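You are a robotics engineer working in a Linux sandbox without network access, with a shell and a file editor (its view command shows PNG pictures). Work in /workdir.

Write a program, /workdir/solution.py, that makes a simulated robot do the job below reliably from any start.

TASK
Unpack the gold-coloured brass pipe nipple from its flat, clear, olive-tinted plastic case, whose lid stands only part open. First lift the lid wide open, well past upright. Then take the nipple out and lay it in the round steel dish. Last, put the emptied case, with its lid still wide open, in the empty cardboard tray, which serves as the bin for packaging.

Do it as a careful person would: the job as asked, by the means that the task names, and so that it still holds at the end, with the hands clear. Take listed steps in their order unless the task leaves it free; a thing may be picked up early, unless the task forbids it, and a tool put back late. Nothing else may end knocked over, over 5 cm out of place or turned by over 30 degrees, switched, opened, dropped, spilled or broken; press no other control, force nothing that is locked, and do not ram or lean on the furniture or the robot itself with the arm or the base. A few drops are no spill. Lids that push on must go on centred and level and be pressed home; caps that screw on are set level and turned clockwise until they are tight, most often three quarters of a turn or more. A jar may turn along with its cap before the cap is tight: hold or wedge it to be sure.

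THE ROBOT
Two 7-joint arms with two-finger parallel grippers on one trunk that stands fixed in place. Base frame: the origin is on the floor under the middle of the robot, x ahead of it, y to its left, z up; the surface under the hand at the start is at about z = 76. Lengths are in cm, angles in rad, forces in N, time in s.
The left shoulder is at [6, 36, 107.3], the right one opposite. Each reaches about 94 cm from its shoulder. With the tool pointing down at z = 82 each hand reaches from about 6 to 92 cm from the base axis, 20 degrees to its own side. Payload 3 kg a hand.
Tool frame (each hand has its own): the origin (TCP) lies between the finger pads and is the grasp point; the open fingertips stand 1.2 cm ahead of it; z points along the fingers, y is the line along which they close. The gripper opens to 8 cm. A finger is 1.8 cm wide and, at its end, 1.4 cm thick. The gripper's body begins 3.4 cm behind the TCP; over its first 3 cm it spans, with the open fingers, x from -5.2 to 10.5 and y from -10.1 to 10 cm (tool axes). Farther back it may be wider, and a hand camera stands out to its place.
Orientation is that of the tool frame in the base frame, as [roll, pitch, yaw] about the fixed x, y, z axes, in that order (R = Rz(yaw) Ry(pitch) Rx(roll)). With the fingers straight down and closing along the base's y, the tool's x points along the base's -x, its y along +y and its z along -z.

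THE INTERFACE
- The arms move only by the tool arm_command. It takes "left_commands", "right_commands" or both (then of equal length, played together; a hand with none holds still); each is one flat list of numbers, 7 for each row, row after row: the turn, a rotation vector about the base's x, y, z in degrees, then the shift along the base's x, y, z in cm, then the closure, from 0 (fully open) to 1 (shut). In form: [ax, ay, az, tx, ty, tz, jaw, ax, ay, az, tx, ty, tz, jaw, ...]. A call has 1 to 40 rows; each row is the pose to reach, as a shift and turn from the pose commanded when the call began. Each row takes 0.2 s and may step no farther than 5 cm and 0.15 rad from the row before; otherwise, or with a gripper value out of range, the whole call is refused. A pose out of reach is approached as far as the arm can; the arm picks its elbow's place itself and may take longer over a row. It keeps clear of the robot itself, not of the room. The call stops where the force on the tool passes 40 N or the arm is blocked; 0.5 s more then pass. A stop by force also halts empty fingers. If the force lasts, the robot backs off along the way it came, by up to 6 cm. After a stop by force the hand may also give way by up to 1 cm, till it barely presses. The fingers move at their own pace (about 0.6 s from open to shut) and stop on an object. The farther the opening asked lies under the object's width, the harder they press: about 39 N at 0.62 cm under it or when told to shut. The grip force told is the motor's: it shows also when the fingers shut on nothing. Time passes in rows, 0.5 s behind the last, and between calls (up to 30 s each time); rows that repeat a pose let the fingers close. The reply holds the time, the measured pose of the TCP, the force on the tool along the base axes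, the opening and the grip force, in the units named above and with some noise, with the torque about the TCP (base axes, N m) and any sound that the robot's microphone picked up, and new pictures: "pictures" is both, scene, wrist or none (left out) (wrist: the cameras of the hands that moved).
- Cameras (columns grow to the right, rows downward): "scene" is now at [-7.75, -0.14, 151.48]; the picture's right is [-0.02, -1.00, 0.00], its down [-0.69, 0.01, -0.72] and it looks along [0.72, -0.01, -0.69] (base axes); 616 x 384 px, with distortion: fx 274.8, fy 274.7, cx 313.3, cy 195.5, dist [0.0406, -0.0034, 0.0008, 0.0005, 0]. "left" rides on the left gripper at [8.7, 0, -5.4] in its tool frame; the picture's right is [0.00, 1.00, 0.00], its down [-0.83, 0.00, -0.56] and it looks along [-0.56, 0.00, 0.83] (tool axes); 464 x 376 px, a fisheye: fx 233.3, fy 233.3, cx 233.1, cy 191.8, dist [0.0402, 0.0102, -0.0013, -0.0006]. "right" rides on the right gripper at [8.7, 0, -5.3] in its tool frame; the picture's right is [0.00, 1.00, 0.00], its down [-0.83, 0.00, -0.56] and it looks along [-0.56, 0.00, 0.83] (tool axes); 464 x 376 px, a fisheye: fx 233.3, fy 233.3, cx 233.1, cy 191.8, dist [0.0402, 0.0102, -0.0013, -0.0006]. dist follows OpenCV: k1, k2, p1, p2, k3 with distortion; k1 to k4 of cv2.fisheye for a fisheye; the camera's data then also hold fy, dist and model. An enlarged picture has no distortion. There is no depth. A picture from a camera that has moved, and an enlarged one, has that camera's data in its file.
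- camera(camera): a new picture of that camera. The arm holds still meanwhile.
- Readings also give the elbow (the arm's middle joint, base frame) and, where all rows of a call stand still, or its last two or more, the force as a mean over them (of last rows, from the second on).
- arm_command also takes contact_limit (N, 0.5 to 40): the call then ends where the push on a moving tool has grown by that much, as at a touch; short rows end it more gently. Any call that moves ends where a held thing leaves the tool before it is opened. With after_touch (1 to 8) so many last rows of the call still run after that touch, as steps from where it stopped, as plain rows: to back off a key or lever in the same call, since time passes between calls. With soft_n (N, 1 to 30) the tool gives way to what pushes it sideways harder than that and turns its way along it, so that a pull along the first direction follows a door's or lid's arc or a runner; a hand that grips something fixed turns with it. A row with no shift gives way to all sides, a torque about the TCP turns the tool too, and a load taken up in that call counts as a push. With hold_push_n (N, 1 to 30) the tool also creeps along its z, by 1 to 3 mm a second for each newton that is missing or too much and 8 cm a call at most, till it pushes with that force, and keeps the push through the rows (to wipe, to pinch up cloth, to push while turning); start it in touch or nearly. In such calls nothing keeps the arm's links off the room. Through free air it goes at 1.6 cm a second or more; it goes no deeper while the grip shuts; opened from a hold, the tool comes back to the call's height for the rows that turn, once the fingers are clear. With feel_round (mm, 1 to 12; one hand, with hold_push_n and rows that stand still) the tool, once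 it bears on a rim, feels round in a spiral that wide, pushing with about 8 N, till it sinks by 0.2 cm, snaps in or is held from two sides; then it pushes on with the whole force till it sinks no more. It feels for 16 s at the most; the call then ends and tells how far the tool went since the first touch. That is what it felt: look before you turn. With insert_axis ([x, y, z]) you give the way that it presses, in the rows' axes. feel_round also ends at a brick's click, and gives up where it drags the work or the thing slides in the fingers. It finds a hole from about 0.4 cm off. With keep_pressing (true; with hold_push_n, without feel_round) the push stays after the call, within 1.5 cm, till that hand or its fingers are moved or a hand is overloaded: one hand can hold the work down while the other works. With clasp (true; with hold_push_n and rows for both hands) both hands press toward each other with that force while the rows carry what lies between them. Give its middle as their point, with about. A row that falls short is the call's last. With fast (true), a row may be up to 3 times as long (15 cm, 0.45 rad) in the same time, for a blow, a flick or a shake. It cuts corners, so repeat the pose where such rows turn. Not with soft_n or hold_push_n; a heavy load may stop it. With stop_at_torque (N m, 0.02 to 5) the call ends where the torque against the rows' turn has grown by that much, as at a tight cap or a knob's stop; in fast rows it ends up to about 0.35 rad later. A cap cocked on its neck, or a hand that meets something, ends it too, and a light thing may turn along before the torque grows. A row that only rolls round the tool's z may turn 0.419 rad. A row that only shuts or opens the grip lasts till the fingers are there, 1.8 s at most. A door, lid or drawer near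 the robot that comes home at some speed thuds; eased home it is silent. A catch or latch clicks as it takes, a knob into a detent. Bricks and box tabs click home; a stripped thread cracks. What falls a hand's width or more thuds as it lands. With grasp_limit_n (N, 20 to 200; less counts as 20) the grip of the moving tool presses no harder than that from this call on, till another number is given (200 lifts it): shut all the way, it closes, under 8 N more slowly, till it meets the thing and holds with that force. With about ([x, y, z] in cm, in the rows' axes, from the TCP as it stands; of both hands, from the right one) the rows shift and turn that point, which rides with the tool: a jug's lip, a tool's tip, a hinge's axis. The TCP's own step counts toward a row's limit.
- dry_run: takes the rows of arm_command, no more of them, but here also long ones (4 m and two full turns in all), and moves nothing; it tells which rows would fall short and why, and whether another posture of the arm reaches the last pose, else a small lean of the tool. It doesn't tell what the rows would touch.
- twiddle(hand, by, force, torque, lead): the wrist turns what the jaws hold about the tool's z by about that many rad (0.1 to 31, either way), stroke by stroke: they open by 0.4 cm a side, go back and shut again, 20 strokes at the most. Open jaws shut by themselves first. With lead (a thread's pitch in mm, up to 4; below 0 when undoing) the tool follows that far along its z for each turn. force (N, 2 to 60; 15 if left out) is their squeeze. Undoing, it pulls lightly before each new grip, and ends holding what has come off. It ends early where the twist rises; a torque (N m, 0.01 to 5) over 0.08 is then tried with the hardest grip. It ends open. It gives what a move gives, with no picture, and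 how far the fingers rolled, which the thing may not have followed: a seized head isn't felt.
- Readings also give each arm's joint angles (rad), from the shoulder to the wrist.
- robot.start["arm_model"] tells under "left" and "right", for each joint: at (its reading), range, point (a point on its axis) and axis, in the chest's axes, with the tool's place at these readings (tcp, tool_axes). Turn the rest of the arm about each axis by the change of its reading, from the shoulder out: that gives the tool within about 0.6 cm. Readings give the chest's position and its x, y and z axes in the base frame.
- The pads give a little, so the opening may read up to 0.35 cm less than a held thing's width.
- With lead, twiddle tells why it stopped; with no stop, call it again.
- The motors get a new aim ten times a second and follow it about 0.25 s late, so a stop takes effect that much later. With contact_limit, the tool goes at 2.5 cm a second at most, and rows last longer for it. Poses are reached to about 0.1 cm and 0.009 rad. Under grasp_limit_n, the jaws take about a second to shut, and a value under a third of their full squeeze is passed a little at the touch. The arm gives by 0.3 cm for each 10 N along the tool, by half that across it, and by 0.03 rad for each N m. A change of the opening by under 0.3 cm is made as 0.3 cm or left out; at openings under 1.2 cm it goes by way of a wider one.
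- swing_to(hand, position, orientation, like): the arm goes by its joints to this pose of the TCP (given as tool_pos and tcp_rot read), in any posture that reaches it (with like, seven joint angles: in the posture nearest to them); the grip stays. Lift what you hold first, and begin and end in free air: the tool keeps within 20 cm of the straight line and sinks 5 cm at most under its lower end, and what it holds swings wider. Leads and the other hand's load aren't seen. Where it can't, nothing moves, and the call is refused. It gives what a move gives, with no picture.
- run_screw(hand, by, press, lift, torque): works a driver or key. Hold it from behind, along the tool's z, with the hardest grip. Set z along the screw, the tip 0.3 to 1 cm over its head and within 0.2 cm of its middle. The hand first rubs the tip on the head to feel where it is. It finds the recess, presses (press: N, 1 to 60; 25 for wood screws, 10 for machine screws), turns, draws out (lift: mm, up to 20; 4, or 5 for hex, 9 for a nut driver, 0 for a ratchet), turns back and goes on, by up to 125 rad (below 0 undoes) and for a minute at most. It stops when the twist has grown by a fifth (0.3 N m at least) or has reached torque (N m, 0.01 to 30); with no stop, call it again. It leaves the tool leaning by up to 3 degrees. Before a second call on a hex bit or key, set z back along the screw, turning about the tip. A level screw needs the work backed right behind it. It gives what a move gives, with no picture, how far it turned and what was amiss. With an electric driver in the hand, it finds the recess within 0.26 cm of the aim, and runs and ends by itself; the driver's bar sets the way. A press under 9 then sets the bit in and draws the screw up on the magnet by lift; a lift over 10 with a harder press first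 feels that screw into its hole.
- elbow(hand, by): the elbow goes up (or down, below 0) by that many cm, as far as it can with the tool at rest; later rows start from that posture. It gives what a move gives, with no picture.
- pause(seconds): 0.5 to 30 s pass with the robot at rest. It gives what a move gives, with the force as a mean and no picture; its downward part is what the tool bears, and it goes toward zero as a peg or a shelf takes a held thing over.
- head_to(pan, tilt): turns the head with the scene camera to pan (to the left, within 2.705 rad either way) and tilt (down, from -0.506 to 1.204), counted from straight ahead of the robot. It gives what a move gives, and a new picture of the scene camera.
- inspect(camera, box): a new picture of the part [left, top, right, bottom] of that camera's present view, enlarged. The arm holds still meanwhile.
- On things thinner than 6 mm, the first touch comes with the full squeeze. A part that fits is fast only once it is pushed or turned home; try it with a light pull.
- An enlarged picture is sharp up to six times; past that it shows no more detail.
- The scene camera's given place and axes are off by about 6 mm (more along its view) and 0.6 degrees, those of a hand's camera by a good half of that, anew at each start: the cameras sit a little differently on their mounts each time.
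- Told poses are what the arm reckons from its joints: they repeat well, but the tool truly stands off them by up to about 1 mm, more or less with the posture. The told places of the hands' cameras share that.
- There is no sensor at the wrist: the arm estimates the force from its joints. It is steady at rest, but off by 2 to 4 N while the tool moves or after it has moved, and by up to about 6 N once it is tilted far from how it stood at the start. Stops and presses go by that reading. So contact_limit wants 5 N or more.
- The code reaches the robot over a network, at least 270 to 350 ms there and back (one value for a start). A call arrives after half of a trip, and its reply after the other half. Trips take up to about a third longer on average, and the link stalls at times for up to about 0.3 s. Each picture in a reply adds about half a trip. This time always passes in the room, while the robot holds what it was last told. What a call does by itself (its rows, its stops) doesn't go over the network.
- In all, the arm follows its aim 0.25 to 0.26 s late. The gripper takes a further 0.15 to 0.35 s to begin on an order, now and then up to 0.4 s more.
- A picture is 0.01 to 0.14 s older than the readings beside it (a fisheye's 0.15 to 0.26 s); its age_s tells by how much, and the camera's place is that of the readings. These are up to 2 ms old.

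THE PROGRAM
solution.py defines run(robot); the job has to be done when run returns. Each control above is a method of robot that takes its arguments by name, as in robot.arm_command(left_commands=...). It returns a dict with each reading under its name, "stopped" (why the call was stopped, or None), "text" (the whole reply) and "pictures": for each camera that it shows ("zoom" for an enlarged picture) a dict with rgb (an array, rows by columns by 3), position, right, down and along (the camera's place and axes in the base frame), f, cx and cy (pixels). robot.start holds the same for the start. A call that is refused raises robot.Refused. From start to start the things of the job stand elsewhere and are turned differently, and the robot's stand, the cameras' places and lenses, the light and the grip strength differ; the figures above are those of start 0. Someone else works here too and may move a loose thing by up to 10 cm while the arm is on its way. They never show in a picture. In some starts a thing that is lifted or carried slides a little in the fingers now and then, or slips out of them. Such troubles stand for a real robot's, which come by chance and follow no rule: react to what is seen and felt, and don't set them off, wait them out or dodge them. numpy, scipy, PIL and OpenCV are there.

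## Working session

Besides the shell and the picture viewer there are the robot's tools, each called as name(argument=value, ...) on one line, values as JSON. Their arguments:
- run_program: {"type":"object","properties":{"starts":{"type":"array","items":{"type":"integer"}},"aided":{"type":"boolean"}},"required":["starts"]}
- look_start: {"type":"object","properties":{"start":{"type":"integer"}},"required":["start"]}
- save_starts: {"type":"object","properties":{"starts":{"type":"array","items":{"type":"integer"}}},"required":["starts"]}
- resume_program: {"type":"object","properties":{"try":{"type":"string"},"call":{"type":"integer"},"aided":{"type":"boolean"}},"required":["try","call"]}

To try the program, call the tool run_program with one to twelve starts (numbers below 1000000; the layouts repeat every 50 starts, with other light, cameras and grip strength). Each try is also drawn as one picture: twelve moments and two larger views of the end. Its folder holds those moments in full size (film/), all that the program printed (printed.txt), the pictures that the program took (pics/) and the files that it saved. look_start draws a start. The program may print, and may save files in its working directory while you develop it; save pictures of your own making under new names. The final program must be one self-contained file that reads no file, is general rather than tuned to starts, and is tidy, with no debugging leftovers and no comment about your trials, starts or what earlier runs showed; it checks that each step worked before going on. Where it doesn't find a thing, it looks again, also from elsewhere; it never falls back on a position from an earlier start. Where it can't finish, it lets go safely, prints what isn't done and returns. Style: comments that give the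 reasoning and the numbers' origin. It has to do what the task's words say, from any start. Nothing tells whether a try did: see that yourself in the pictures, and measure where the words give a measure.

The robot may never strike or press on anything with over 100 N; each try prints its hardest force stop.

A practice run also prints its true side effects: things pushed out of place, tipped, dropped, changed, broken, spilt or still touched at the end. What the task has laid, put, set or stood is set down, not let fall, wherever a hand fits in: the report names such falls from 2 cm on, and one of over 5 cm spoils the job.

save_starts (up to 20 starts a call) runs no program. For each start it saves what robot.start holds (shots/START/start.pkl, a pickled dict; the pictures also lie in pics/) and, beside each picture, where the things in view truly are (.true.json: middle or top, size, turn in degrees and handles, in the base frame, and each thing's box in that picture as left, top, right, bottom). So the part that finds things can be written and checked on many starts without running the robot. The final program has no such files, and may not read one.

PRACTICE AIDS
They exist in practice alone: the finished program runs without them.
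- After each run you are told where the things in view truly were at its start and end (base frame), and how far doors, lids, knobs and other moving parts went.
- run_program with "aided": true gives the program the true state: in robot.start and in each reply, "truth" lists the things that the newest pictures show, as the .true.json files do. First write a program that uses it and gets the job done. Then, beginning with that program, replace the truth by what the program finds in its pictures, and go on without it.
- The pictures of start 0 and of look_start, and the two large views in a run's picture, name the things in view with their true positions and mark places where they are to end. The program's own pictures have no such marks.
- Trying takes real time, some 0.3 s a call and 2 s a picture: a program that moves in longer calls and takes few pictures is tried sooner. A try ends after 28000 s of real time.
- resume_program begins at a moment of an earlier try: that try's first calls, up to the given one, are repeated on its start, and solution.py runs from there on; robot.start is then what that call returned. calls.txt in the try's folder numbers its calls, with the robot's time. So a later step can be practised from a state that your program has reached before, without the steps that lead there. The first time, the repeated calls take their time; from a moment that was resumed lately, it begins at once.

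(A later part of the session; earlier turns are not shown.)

```bash
cd /workdir && cat dev/sol.py | sed -n 1,420p
```

```text
"""Open the clear case, lay its brass nipple in the steel dish and bin the empty case.

Seeing: a picture is redrawn as a top view of the bench, and a simple drawing of the wanted
thing is moved over it till both agree. The head camera finds things; a hand camera measures
them again just before each touch, since they may have been moved meanwhile.
Doing: every step is "look whether it is done, and if not, do it", so a miss or a slip just
leads to another look and another attempt. Whatever ends in a touch is done by feel.

Lengths are in cm and angles in degrees. A pose is [x, y, yaw] on the bench, and a height
counts from the bench top.
"""
import cv2
import numpy as np
from scipy import fft, optimize
from scipy.spatial.transform import Rotation

# The robot, from its description.
BENCH = 76.0
FINGERS_DOWN = np.diag([-1.0, 1.0, -1.0])
FULL_OPENING = 8.0
TIP = 1.2                # the fingertips stand this far beyond the TCP
HALF_FINGER = 0.9
MAX_ROWS = 40
ROW_TURN = 7.0           # a row may turn 8.6 degrees
TOUCH = 7.0              # N; the force estimate is up to 4 N off in motion

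# Heights of the TCP.
PARK = 29.0              # the head sees the bench under the arms
OVERVIEW = 22.0          # the hand camera has the whole tray in view
CARRY = 9.0              # a load hangs 1.7 lower and clears the rims of dish (4.2) and tray (5.7)

ATTEMPTS = 5


class Setback(Exception):
    """This attempt failed, but another may work."""


class Unfinished(Exception):
    """The job cannot be completed."""


# ---------------------------------------------------------------------------- geometry

def turn_z(yaw):
    return Rotation.from_euler('z', yaw, degrees=True).as_matrix()


def wrap(angle, period):
    return (angle + period / 2) % period - period / 2


def place(pose, points):
    """Points given in a thing's own axes, in the base frame."""
    return np.asarray(points, float) @ turn_z(pose[2]).T + [pose[0], pose[1], BENCH]


def box(xs, ys, zs):
    return np.array([(x, y, z) for x in xs for y in ys for z in zs], float)


def ring(radius, z, corners):
    t = np.linspace(0, 2 * np.pi, corners, endpoint=False)
    return np.c_[radius * np.cos(t), radius * np.sin(t), np.full(corners, z)]


def project(pic, points):
    """Pixels of base-frame points. The head's tangential distortion, under a pixel, is left out."""
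    offset = np.asarray(points, float) - pic['position']
    x, y, z = offset @ pic['right'], offset @ pic['down'], offset @ pic['along']
    if pic.get('model') == 'fisheye':
        r = np.hypot(x, y) + 1e-9
        t = np.arctan2(r, z)
        gain = t * np.polyval([*pic['dist'][::-1], 1], t * t) / r
    else:
        z = np.maximum(z, 1e-3)
        k1, k2 = pic['dist'][:2] if pic.get('model') else (0, 0)
        gain = np.polyval([k2, k1, 1], np.minimum((x * x + y * y) / (z * z), 4)) / z
    return np.stack([pic['cx'] + pic['f'] * x * gain,
                     pic['cy'] + pic.get('fy', pic['f']) * y * gain], -1)


def fill_hull(canvas, pixels, tone):
    """Paint the convex hull of the pixels, to a sixteenth of a pixel."""
    hull = cv2.convexHull(np.round(pixels * 16).astype(np.int32))
    cv2.fillConvexPoly(canvas, hull, int(255 * tone), cv2.LINE_AA, 4)


# ---------------------------------------------------------------------------- seeing

class Plan:
    """A picture redrawn as a top view, true to scale at one height over the bench.

    Colours are log ratios, counted from those of the bench that fills most of the view,
    so that neither the light nor a camera's colour cast matters.
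    """

    def __init__(self, pic, middle, half, cell, height):
        self.eye, self.cell, self.z = np.asarray(pic['position']), cell, BENCH + height
        self.corner = np.asarray(middle[:2]) - half
        counts = np.ceil(2 * np.broadcast_to(half, 2) / cell)
        x, y = np.meshgrid(*(c + cell * np.arange(n) for c, n in zip(self.corner, counts)))
        pixels = project(pic, np.dstack([x, y, np.full_like(x, self.z)])).astype(np.float32)

        size = np.array(pic['rgb'].shape[1::-1])
        self.seen = ((pixels > 2) & (pixels < size - 3)).all(-1)
        if pic.get('model') == 'fisheye':
            # The fingers fill the lowest third of a hand's picture, and its corners are black.
            self.seen &= pixels[..., 1] < 0.65 * size[1]
            self.seen &= np.linalg.norm(pixels - size / 2, axis=-1) < 0.54 * size[0]
        self.seen &= self.draw([(points, 1) for points in pic['in_the_way']]) == 0

        smooth = cv2.GaussianBlur(pic['rgb'].astype(np.float32), (0, 0), 1)
        rgb = cv2.remap(smooth, pixels, None, cv2.INTER_LINEAR)
        self.glare, self.dark = rgb.min(-1) > 225, rgb.max(-1) < 25    # these have no colour
        r, g, b = np.log(rgb + 4).transpose(2, 0, 1)
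        self.olive = self.level(2 * g - r - b, 50)
        self.yellow = self.level(r - b, 50)
        self.bright = self.level((r + g + b) / 3, 50)
        self.red = self.level(r - g, 20)    # the tray may fill more than half of the view

    def level(self, values, percent):
        return values - np.percentile(values[self.seen], percent) if self.seen.any() else values

    def draw(self, parts):
        """How convex parts, each (corners, tone), look in this plan; later ones cover earlier."""
        canvas = np.zeros(self.seen.shape, np.uint8)
        for points, tone in parts:
            rays = points - self.eye
            stretch = (self.z - self.eye[2]) / np.minimum(rays[:, 2:], -1)
            fill_hull(canvas, (self.eye[:2] + rays[:, :2] * stretch - self.corner) / self.cell, tone)
        return canvas.astype(np.float32) / 255

    def widen(self, mask, by):
        distance = cv2.distanceTransform((~mask).astype(np.uint8), cv2.DIST_L2, 3)
        return distance * self.cell <= by

    def window(self, parts, margin):
        return self.widen(self.draw([(points, 1) for points, _ in parts]) > 0, margin)


def correlation(n, f, ff, d, dd, fd):
    """Correlation of a feature f and a drawing d from their sums over n cells.

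    The floors under the variances keep a blank patch from matching by its noise.
    """
    n = np.maximum(n, 1)
    spreads = np.maximum(ff - f * f / n, 1e-4 * n) * np.maximum(dd - d * d / n, 1e-2 * n)
    return (fd - f * d / n) / np.sqrt(spreads)


class Thing:
    """Something on the bench that is found by matching a drawing of it to a plan.

    A kind of thing gives:
      feature(plan)  what sets it off from the bench, and where that can be trusted
      parts(pose)    how it looks in that feature
      level, reach   the height of its plan, and the room that it takes round its origin
      margin         how much bare bench round it is matched too
      guesses        the rest of the pose, after x and y, from which a search starts
      likely, sure   the least match near its known place, and anywhere on the bench
    """
    pose = None
    steps = (0.4, 0.4, 4)    # first steps of the fine fit

    def above(self, height):
        return place(self.pose, (0, 0, height))

    def own(self, point):
        """A base-frame point in this thing's own axes."""
        return (point - place(self.pose, (0, 0, 0))) @ turn_z(self.pose[2])

    def track(self, pic, spread=15):
        """Find it again near its known place: 10 for a move, 5 for the head camera's error."""
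        score, pose = self.match(pic, self.pose[:2], spread)
        if score >= self.likely:
            self.pose = pose
        return score >= self.likely

    def discover(self, looks):
        """Take the best match in several looks, each (picture, middle, spread), if it is sure."""
        score, pose = max((self.match(*look) for look in looks), key=lambda found: found[0])
        if score >= self.sure:
            self.pose = pose
        return score >= self.sure

    def match(self, pic, middle, spread):
        """The best (score, pose) within the spread of the middle, coarse to fine."""
        cell = self.reach / 40
        plan = Plan(pic, middle, spread + self.reach, cell, self.level)
        poses = [np.r_[middle, guess] for guess in self.guesses]
        # The second round draws it where the first found it, and so in the right perspective.
        for keep in (6, 3):
            poses = self.slide(plan, poses, middle, spread)[:keep]
        _, pose = max((self.refine(plan, pose) for pose in poses), key=lambda found: found[0])
        return self.refine(Plan(pic, pose, self.reach, cell / 3, self.level), pose)

    def slide(self, plan, poses, middle, spread):
        """Each pose shifted to where it matches best, the best first; all shifts at once by FFT."""
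        feature, trusted = self.feature(plan)
        used = (trusted & plan.seen).astype(np.float32)
        shape = [fft.next_fast_len(n, True) for n in used.shape]
        shifts_y, shifts_x = (plan.cell * fft.fftfreq(n, 1 / n) for n in shape)
        image = [fft.rfft2(used * feature ** k, shape) for k in range(3)]
        found = []
        for pose in poses:
            parts = self.parts(pose)
            drawn, window = plan.draw(parts), plan.window(parts, self.margin)
            model = [fft.rfft2(window * drawn ** k, shape).conj() for k in range(3)]
            sums = [fft.irfft2(image[i] * model[j], shape)
                    for i, j in ((0, 0), (1, 0), (2, 0), (0, 1), (0, 2), (1, 1))]
            score = correlation(*sums) * self.credit(sums[0], window)
            xs, ys = pose[0] + shifts_x, pose[1] + shifts_y
            score *= np.outer(abs(ys - middle[1]) <= spread, abs(xs - middle[0]) <= spread)
            row, column = np.unravel_index(score.argmax(), shape)
            found.append((score.max(), np.r_[xs[column], ys[row], pose[2:]]))
        return [pose for _, pose in sorted(found, key=lambda one: -one[0])]

    def refine(self, plan, start):
        feature, trusted = self.feature(plan)
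        window = plan.window(self.parts(start), self.margin)
        used = window & trusted & plan.seen
        f = feature[used].astype(float)

        def misfit(pose):
            d = plan.draw(self.parts(pose))[used].astype(float)
            return -correlation(len(f), f.sum(), f @ f, d.sum(), d @ d, f @ d)

        simplex = np.vstack([start, start + np.diag(self.steps)])
        best = optimize.minimize(misfit, start, method='Nelder-Mead', options=dict(
            initial_simplex=simplex, xatol=0.03, fatol=1e-3, maxfev=200))
        return -best.fun * self.credit(len(f), window), best.x

    @staticmethod
    def credit(cells_used, window):
        """A match counts for less when under half of the thing is in sight."""
        return np.minimum(2 * cells_used / max(window.sum(), 1), 1)


class Case(Thing):
    """Origin: the middle of the hinge, x toward the lid. The pose ends with the lid's angle.

    The sizes and the places of the lid's prints are measured in top views of the case.
    """
    name = 'case'
    DEPTH, LENGTH, HINGE = 8.2, 17.4, 1.4    # of each half; the walls end at the hinge's height
    PANEL = 0.7                              # the lid's panel lies this far behind its edges
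    level, reach, margin = 1.0, 14, 1.5
    guesses = [(yaw, lid) for yaw in range(0, 360, 15) for lid in (70, 120, 165)]
    steps = (0.4, 0.4, 4, 8)
    likely, sure = 0.65, 0.7

    @property
    def wide_open(self):
        return self.pose[3] > 150    # its stop is at 170

    def above(self, height):
        return place(self.pose, (-self.DEPTH / 2, 0, height))

    def feature(self, plan):
        # The plastic tints whatever lies under it: by 0.06 in the floor, 0.12 in walls and lid,
        # and over 0.2 in the prints. Brass and red cloth would swamp that.
        brass = (plan.yellow > 0.4) & (plan.olive > 0.15) & (plan.bright < -0.3)
        swamped = plan.glare | plan.dark | brass | (plan.red > 0.5)
        return np.clip(plan.olive, -0.04, 0.25), ~plan.widen(swamped, 0.4)

    def parts(self, pose):
        ends, sides = (-self.LENGTH / 2, self.LENGTH / 2), (0.1 - self.DEPTH, -0.1)
        up = (0, self.HINGE)
        base = [(box(sides, ends, up), 0.25)]
        base += [(box([x], ends, up), 0.45) for x in sides]
        base += [(box(sides, [y], up), 0.45) for y in ends]

        # In the lid's axes: away from the hinge, along it, and toward the lid's outside.
        panel = [self.PANEL]
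        lid = [(box((0.1, self.DEPTH - 0.1), ends, (0, 0.9)), 0.55),
               (box((0.6, 6.7), (-3.35, -1.8), panel), 1.0),    # green label
               (box((3.2, 6.0), (-7.4, -5.0), panel), 1.0),     # yellow square
               (box((0.6, 1.1), (-7.1, -3.4), panel), 0.9)]     # yellow hook
        pliers = [(3.5, -0.3, 0), (1.9, 3.9, 0), (2.4, 6.8, 0), (4.6, 6.8, 0), (4.9, 3.9, 0)]
        pen = ring(0.25, self.PANEL, 4)
        lid += [(np.vstack([pen + pliers[i - 1], pen + pliers[i]]), 0.9) for i in range(5)]
        t = np.radians(np.clip(pose[3], 0, 180))
        swing = np.array([(-np.cos(t), 0, np.sin(t)), (0, 1, 0), (np.sin(t), 0, np.cos(t))])
        lid = [(points @ swing + (0, 0, self.HINGE), tone) for points, tone in lid]
        return [(place(pose, points), tone) for points, tone in base + lid]

    def lid_path(self):
        """Places of the TCP along which shut fingers swing the lid round its hinge.

        Up to upright, the fingers' side bears on the lid's edge, with the tips 2 below it.
        Then the tips bear on the panel, 6.3 from the hinge, and stop just short of the lid's
        stop. The path begins 2.5 clear of the lid.
        """
        path = []
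        for t in np.radians(np.linspace(self.pose[3], 168, 10)):
            cos, sin = np.cos(t), np.sin(t)
            if cos > 0:
                x, z = -self.DEPTH * cos, max(self.DEPTH * sin - 2, 0)
            else:
                x, z = self.PANEL * sin - 6.3 * cos, self.PANEL * cos + 6.3 * sin
            path.append((x - HALF_FINGER, 0, self.HINGE + z + TIP))
        return place(self.pose, [np.subtract(path[0], (2.5, 0, 0)), *path])

    def room_shift(self, point, direction):
        """How far to go along a direction for the most room between the walls; 0 outside them."""
        offset = (self.own(point) + (self.DEPTH / 2, 0, 0))[:2]
        if (abs(offset) > (self.DEPTH / 2, self.LENGTH / 2)).any():
            return 0.0
        # Each axis counts by the play that fingers round the nipple have along it.
        play = np.array([0.75, 5.5])
        way = (direction @ turn_z(self.pose[2]))[:2] / play
        return -(offset / play) @ way / (way @ way)


class Nipple(Thing):
    """Origin: its middle, x along it. Two tapered threads and a hexagon, 2.3 to 2.7 across."""
    name = 'nipple'
    level, reach, margin = 1.35, 10, 1.5
    guesses = [(yaw,) for yaw in range(0, 180, 15)]
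    likely, sure = 0.68, 0.72

    def feature(self, plan):
        # Brass is both olive (0.25) and yellow (0.5); cardboard and the prints are only one.
        brass = np.minimum(plan.olive / 0.25, plan.yellow / 0.5)
        return np.clip(brass, 0.15, 1), np.ones_like(plan.seen)

    def parts(self, pose):
        def rod(radius, length):
            ends = np.vstack([ring(radius, -length / 2, 12), ring(radius, length / 2, 12)])
            return place(pose, ends[:, ::-1] + (0, 0, self.level))

        # The blank rod asks for bare room past both ends, which a wooden handle does not have.
        return [(rod(0.5, 15), 0), (np.vstack([rod(0.75, 7.4), rod(0.95, 2.3)]), 1),
                (rod(1.15, 2.2), 1)]


class Dish(Thing):
    """Origin: its middle. Its floor mirrors the lamps, so it is a bright disc in a dark ring."""
    name = 'dish'
    RADIUS = 6.4    # of the floor
    level, reach, margin = 0.5, 12, 0
    guesses = [(0,)]
    likely, sure = 0.45, 0.45

    def feature(self, plan):
        # Only the edge is used, as the hand's shadow may fall on the floor.
        edges = plan.bright - cv2.GaussianBlur(plan.bright, (0, 0), 0.8 / plan.cell)
        return np.tanh(edges / 0.1), ~plan.widen(plan.yellow > 0.3, 1.0)

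    def parts(self, pose):
        return [(place(pose, ring(self.RADIUS + more, self.level, 32)), tone)
                for more, tone in ((1, 0), (0, 1), (-1, 0.6))]


class Tray(Thing):
    """Origin: its middle, x across it. Only a tray of this size with a bare floor is sure."""
    name = 'tray'
    HALF, HEIGHT = np.array([12.5, 16.5]), 5.5    # at the rim; the floor is 0.5 less all round
    level, reach, margin = 3.0, 27, 3.0
    guesses = [(yaw,) for yaw in range(0, 180, 15)]
    likely, sure = 0.65, 0.88

    def feature(self, plan):
        # Cardboard is 0.16 to 0.35 redder than the bench; red cloth is over 1.
        return np.clip((plan.red - 0.04) / 0.12, 0, 1), ~plan.widen(plan.dark | (plan.red > 0.7), 0.8)

    def parts(self, pose):
        x, y = self.HALF
        rim = box((-x, x), (-y, y), [self.HEIGHT])
        floor = box((0.5 - x, x - 0.5), (0.5 - y, y - 0.5), [0])
        return [(place(pose, np.vstack([rim, floor])), 1)]


# ---------------------------------------------------------------------------- the robot

class Hand:
    """One arm with its fingers pointing down, its camera and what it holds."""

    def __init__(self, robot, name):
        self.robot, self.name = robot, name
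        self.side = 1 if name == 'left' else -1
        self.load = None         # the thing held
        self.held_at = None      # the opening while it is held
        self.taken_from = None   # (TCP, yaw) where it was picked up
        self.camera_errors = []
        self.read(robot.start)
        self.width = self.opening
        self.calibrate(robot.start['pictures'][name])

    def read(self, reply):
        self.position = np.array(reply[self.name + '_tool_pos'], float)
        self.axes = Rotation.from_euler('xyz', reply[self.name + '_tcp_rot']).as_matrix()
        self.opening = reply[self.name + '_opening']
        self.yaw = self.easy_yaw(np.degrees(np.arctan2(-self.axes[1, 0], -self.axes[0, 0])), 360)

    def easy_yaw(self, yaw, period=180):
        """The equivalent yaw nearest the middle of the wrist's range (left: -170 to 55)."""
        middle = -57 * self.side
        return middle + wrap(yaw - middle, period)

    def tool_points(self, points):
        return self.position + points @ self.axes.T

    def move(self, *stops, width=None, step=4.0, limit=None):
        """Go through the stops, each (point, yaw). True if a touch of limit N ended the move."""
        self.width = self.width if width is None else width
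        poses, last = [], np.r_[self.position, self.yaw]
        for point, yaw in stops:
            goal = np.r_[point, yaw]
            count = max(np.linalg.norm((goal - last)[:3]) / step, abs(goal - last)[3] / ROW_TURN)
            poses.extend(np.linspace(last, goal, int(count) + 2)[1:])
            last = goal
        guard = {'contact_limit': limit} if limit else {}
        for first in range(0, len(poses), MAX_ROWS):
            rows = []
            for pose in poses[first:first + MAX_ROWS]:
                turn = Rotation.from_matrix(turn_z(pose[3]) @ FINGERS_DOWN @ self.axes.T)
                rows += [*turn.as_rotvec(degrees=True), *(pose[:3] - self.position),
                         self.closure()]
```

```bash
cd /workdir && cat dev/sol.py | sed -n 421,820p
```

```text
            stopped = self.command(rows, **guard)
            if stopped and limit:
                return True
            if stopped:
                raise Setback(f'the {self.name} hand was stopped: {stopped}')
        if np.linalg.norm(self.position - last[:3]) > 1.5:
            raise Setback(f'the {self.name} hand could not reach its goal')
        return False

    def closure(self):
        return np.clip(1 - self.width / FULL_OPENING, 0, 1)

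    def command(self, rows, **options):
        options[self.name + '_commands'] = [float(number) for number in rows]
        reply = self.robot.arm_command(**options)
        self.read(reply)
        # Fingers that have lost their load run on to the opening asked, 1 cm or more away.
        if self.load and abs(self.opening - self.held_at) > 0.7:
            raise Setback(f'the {self.unload().name} slipped from the fingers')
        return reply['stopped']

    def travel(self, point, yaw, width=None):
        """Go to a point, crossing the bench at the higher of both heights."""
        z = max(point[2], self.position[2])
        self.move((np.r_[self.position[:2], z], self.yaw), (np.r_[point[:2], z], yaw), (point, yaw),
                  width=width, step=3.0 if self.load else 4.0)

    def park(self):
        self.travel((50, 40 * self.side, BENCH + PARK), self.yaw if self.load else 0,
                    None if self.load else FULL_OPENING)

    def rise_to(self, height):
        self.move((np.r_[self.position[:2], max(BENCH + height, self.position[2])], self.yaw), step=2.0)

    def feel_down(self, height):
        """Sink slowly to a height, or till something is touched. Returns the height reached."""
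        self.move((np.r_[self.position[:2], BENCH + height], self.yaw), step=0.25, limit=TOUCH)
        return self.position[2] - BENCH

    def grip(self, width):
        self.width = width
        self.command([0, 0, 0, 0, 0, 0, self.closure()])

    def lift(self, thing, width, narrowest, widest):
        """Drive the fingers toward a width and, if the thing stops them as expected, lift it."""
        self.grip(width)
        if not narrowest < self.opening < widest:
            raise Setback(f'the fingers missed the {thing.name}')
        self.load, self.held_at, self.taken_from = thing, self.opening, (self.position, self.yaw)
        self.rise_to(CARRY)

    def set_down(self, highest):
        """Lower the load till it rests and let go, unless it catches on something too high."""
        if self.feel_down(TIP) > highest:
            raise Setback(f'the {self.load.name} met something on its way down')
        self.unload()
        # The fingers draw back by 1 each, whether they pressed inward or outward.
        self.grip(self.opening + 2 * np.sign(self.opening - self.width))
        self.rise_to(CARRY)

    def unload(self):
        """Note that the load has left the hand: it is to be looked for under it."""
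        thing, self.load = self.load, None
        thing.pose[:2] += (self.position - thing.above(0))[:2]
        return thing

    def look(self):
        """A picture from the hand at rest, with the camera's place corrected."""
        pic = dict(self.robot.camera(camera=self.name)['pictures'][self.name])
        if not self.load:
            self.calibrate(pic)
        if self.camera_errors:
            pic['position'] = pic['position'] + self.axes @ np.median(self.camera_errors, axis=0)
        held = self.tool_points(box((-4.5, 4.5), (-1.6, 1.6), (-1.2, 1.8)))    # round a nipple
        pic['in_the_way'] = [held] if self.load else []
        return pic

    def calibrate(self, pic):
        """Measure how far the camera is off its told place, from where it sees the finger pads.

        That can be 1 cm, more than the fingers' play in the case. The black pads' distance
        apart gives the error along the view, so they have to be open.
        """
        if self.opening < 3:
            return
        darkness = -np.log(cv2.GaussianBlur(pic['rgb'].max(-1).astype(np.float32), (0, 0), 1) + 20)
        slack = 30    # pixels, 1.5 cm at the pads
        middles, spots = [], []
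        for side in (-1, 1):
            across = side * (self.opening / 2 + np.array([0.05, 0.85]))
            pad = self.tool_points(box((-0.8, 0.8), across, (-0.2, 1.15)))    # its visible part
            outline = project(pic, pad)
            low, high = outline.min(0).astype(int) - 5, outline.max(0).astype(int) + 7
            drawn = np.zeros((high - low)[::-1], np.uint8)
            fill_hull(drawn, outline - low, 1)
            region = darkness[low[1] - slack:high[1] + slack, low[0] - slack:high[0] + slack]
            scores = cv2.matchTemplate(region, drawn.astype(np.float32), cv2.TM_CCOEFF_NORMED)
            _, score, _, corner = cv2.minMaxLoc(scores)
            if score < 0.75:    # something dark lies behind the pad
                return
            middles.append(pad.mean(0))
            spots.append(project(pic, pad.mean(0)) + corner - slack)
        fit = optimize.least_squares(
            lambda error: (project(pic, middles - self.axes @ error) - spots).ravel(), np.zeros(3))
        if abs(fit.fun).max() < 1.5:
            self.camera_errors.append(fit.x)

    def bulk(self):
        """The fingers, and the gripper with the wrist, as they stand in the head's view."""
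        return [self.tool_points(box((-1.5, 1.5), (-5.5, 5.5), (-3.4, TIP))),
                self.tool_points(box((-6, 11), (-10.5, 10.5), (-35, -3.4)))]


class Head:
    """The scene camera, tilted down at the bench."""

    def __init__(self, robot, hands):
        self.robot, self.hands = robot, hands
        self.whole = robot.head_to(pan=0.0, tilt=0.9)['pictures']['scene']
        self.error = np.zeros(3)

    def look(self, middle):
        """An enlarged picture of the bench within 40 of a point: a tray fits in wherever it is."""
        corners = place((*middle[:2], 0), box((-28, 28), (-42, 42), (0, 9)))
        pixels = np.clip(project(self.whole, corners), 0, self.whole['rgb'].shape[1::-1])
        part = [int(edge) for edge in (*pixels.min(0), *pixels.max(0))]
        pic = dict(self.robot.inspect(camera='scene', box=part)['pictures']['zoom'])
        pic['position'] = pic['position'] + self.error
        pic['in_the_way'] = [points for hand in self.hands for points in hand.bulk()]
        return pic

    def survey(self):
        """Three overlapping looks that cover the bench within the arms' reach."""
        return [(self.look((54, y)), (54, y), 27) for y in (42, 0, -42)]

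    def calibrate(self, thing):
        """Make the head agree with a hand camera's fresh measurement of a thing."""
        score, pose = thing.match(self.look(thing.pose), thing.pose[:2], 5)
        if score >= thing.likely:
            self.error[:2] += (thing.pose - pose)[:2]


# ---------------------------------------------------------------------------- the job

class Job:
    def __init__(self, robot):
        self.left, self.right = self.hands = Hand(robot, 'left'), Hand(robot, 'right')
        self.head = Head(robot, self.hands)
        self.case, self.nipple, self.dish, self.tray = Case(), Nipple(), Dish(), Tray()
        self.hand = self.left    # the one at work; the other is parked
        self.to_do = [('open the lid', self.lid_is_open, self.open_lid),
                      ('lay the nipple in the dish', self.nipple_is_in_dish, self.move_nipple),
                      ('put the open case in the tray', self.case_is_in_tray, self.move_case)]

    def do(self):
        self.search(self.case, self.dish, self.tray)
        while self.to_do:
            self.achieve(*self.to_do[0])
            self.to_do.pop(0)

    def achieve(self, aim, is_done, attempt):
        for attempts_left in range(ATTEMPTS, -1, -1):
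            try:
                if not self.hand.load and is_done():
                    return
                if attempts_left:
                    attempt()
            except Setback as setback:
                print(f'While trying to {aim}: {setback}.')
                self.hand.rise_to(CARRY)
        raise Unfinished(f'{ATTEMPTS} attempts failed')

    def withdraw(self):
        """Put back whatever is still held, and take the hands away."""
        if self.hand.load:
            point, yaw = self.hand.taken_from
            self.hand.travel(np.r_[point[:2], BENCH + CARRY], yaw)
            self.hand.set_down(highest=CARRY)
        self.hand.park()

    # Finding things.

    def use_hand_toward(self, target):
        """Work with the hand on whose side the target lies, as seen from the case."""
        if not self.hand.load:
            self.use(self.left if target.pose[1] > self.case.pose[1] else self.right)

    def use(self, hand):
        if hand is not self.hand:
            self.hand.park()
            self.hand = hand

    def search(self, *things):
        """Look all over the bench: with the head, then with each free hand from three places."""
        for hand in self.hands:
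            hand.park()
        looks = self.head.survey()
        missing = [thing for thing in things if not thing.discover(looks)]
        for hand in self.hands:
            if missing and not hand.load:
                looks = []
                for x, y in ((40, 45), (55, 35), (45, 5)):
                    hand.travel((x, y * hand.side, BENCH + PARK), 0)
                    looks.append((hand.look(), hand.position[:2], 27))
                hand.park()
                missing = [thing for thing in missing if not thing.discover(looks)]
        if missing:
            raise Unfinished('could not find the ' + ' or the '.join(t.name for t in missing))

    def line_up(self, thing, stand, width=None):
        """Go to stand(), a (point, yaw) by the thing, till a look from there confirms its place.

        Returns the picture. With the case in the fingers, the head has to do the looking.
        """
        hand = self.hand

        def look():
            return self.head.look(thing.pose) if hand.load is self.case else hand.look()

        for _ in range(ATTEMPTS):
            hand.travel(*stand(), width)
            pic = look()
            if thing.track(pic):
                point, yaw = stand()
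                if np.linalg.norm(point - hand.position) < 2.5 and abs(yaw - hand.yaw) < 10:
                    return pic
            else:
                hand.rise_to(OVERVIEW)
                if not thing.track(look(), spread=25):
                    self.search(thing)
        raise Setback(f'the {thing.name} was not seen twice in the same place')

    def overview(self, thing):
        """Look at a thing from high above, with the fingers open."""
        return self.line_up(thing, lambda: (thing.above(OVERVIEW), self.hand.yaw), FULL_OPENING)

    # The lid.

    def lid_is_open(self):
        # The fingers push with the camera on their side of the lid: only one wrist may turn so.
        yaw = wrap(self.case.pose[2], 360)
        if abs(yaw) > 45:
            self.use(self.left if yaw < 0 else self.right)
        else:
            self.use_hand_toward(self.dish)
        self.overview(self.case)
        return self.case.wide_open

    def open_lid(self):
        hand, case = self.hand, self.case

        def stand():    # the tips clear an upright lid, 9.6 high, by 1.7
            return np.r_[case.lid_path()[0, :2], BENCH + 12.5], hand.easy_yaw(case.pose[2], 360)

        self.line_up(case, stand, width=0)
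        point, yaw = stand()
        hand.travel(point, yaw)
        # The lid gives way to far less than this limit, so a touch means something else.
        if hand.move(*((point, yaw) for point in case.lid_path()), step=0.5, limit=1.5 * TOUCH):
            raise Setback('the fingers met something other than the lid')
        hand.rise_to(CARRY)

    # The nipple.

    def nipple_is_in_dish(self):
        nipple, dish = self.nipple, self.dish
        self.use_hand_toward(dish)
        if nipple.pose is None:
            nipple.pose = np.r_[self.case.above(0)[:2], 0]
        pic = self.overview(nipple)
        if np.linalg.norm(dish.own(nipple.above(0))) > 20:
            return False
        if not dish.track(pic):
            self.overview(dish)
        return np.linalg.norm(dish.own(nipple.above(0))) < dish.RADIUS

    def move_nipple(self):
        hand, dish = self.hand, self.dish
        if not hand.load:
            self.take_nipple()
        self.line_up(dish, lambda: (dish.above(CARRY), hand.yaw))
        hand.travel(dish.above(CARRY), hand.yaw)
        hand.set_down(highest=4.5)    # on the dish's floor the TCP is at 2.9, on its rim at 5.5

    def take_nipple(self):
        hand, nipple, case = self.hand, self.nipple, self.case

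        def stand():
            return nipple.above(8), hand.easy_yaw(nipple.pose[2])

        case.track(self.line_up(nipple, stand, width=4.2))
        point, yaw = stand()
        hand.travel(point, yaw)

        # The nipple lies too near a wall for a finger to fit between, but it stands 1.1 taller
        # than the walls. So the tips come astride it just above them and edge it to the middle,
        # going 0.4 too far for their own play. There, open by 3.4, they have 0.75 to each wall.
        over_walls = case.HINGE + 0.25 + TIP
        across = turn_z(yaw)[:, 1]
        shift = case.room_shift(point, across)
        if hand.feel_down(over_walls) > over_walls + 1.2:
            raise Setback('the fingers did not get astride the nipple')
        middle = hand.position + shift * across
        hand.move((middle + 0.4 * np.sign(shift) * across, yaw), (middle, yaw), width=3.4, step=0.4)

        hand.rise_to(hand.feel_down(TIP - 0.3) + 0.25)    # the tips just clear what it lies on
        hand.lift(nipple, 0, 1.5, 3.0)

    # The case.

    def case_is_in_tray(self):
        case, tray = self.case, self.tray
        self.use_hand_toward(tray)
        self.overview(case)
        if not case.wide_open or (abs(tray.own(case.above(0))[:2]) > tray.HALF + 10).any():
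            return False
        self.overview(tray)
        depth, half = case.DEPTH, case.LENGTH / 2
        corners = place(case.pose, box((-depth, depth), (-half, half), [0]))
        return (abs(tray.own(corners)[:, :2]) < tray.HALF).all()

    def move_case(self):
        case, tray = self.case, self.tray
        if not self.hand.load:
            if not case.wide_open:
                self.achieve('open the lid again', self.lid_is_open, self.open_lid)
                return
            # The held case will fill the hand's picture, so the head takes over the tray now.
            self.overview(tray)
            self.head.calibrate(tray)
            self.take_case()
        hand = self.hand
        point, yaw = hand.taken_from
        hinge = (place(case.pose, (0, 0, 0)) - point) @ turn_z(yaw)

        # The gripper, 20 long, has to dip into the tray too, so it goes in lengthways with the
        # open case under it centred. Its camera side, 10.5 out, needs 0.8 more room than that.
        def stand():
            yaw = hand.easy_yaw(tray.pose[2])
            return tray.above(CARRY) + turn_z(yaw) @ (0.8 - hinge[0], -hinge[1], 0), yaw

        self.line_up(tray, stand)
        hand.travel(*stand())
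        hand.set_down(highest=3.5)    # on the tray's floor the TCP is at 2.1, on its rim at 7

    def take_case(self):
        """Spread the fingers against the long walls from inside.

        The case is wider than the gripper opens, and a pinch on one thin wall lets it sag.
        """
        hand, case = self.hand, self.case

        def stand():
            return case.above(14), hand.easy_yaw(case.pose[2] + 90)

        self.line_up(case, stand, width=1.5)
        hand.travel(case.above(6), stand()[1])
        floor = hand.feel_down(TIP - 0.3)
        if floor > case.HINGE + TIP - 0.3:
            raise Setback('the fingers did not get inside the case')
        hand.rise_to(floor + 0.15)
        hand.lift(case, 6.2, 4.4, 5.5)    # 7.7 between the walls, less two fingers of 1.4


def run(robot):
    job = Job(robot)
    for phase in (job.do, job.withdraw):
        try:
            phase()
        except (Setback, Unfinished, robot.Refused) as trouble:
            print(f'Stopped: {trouble}.')
    if job.to_do:
        print('Not done: ' + '; '.join(aim for aim, _, _ in job.to_do) + '.')
    else:
        print('Done: the nipple lies in the dish and the open case in the tray.')
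```

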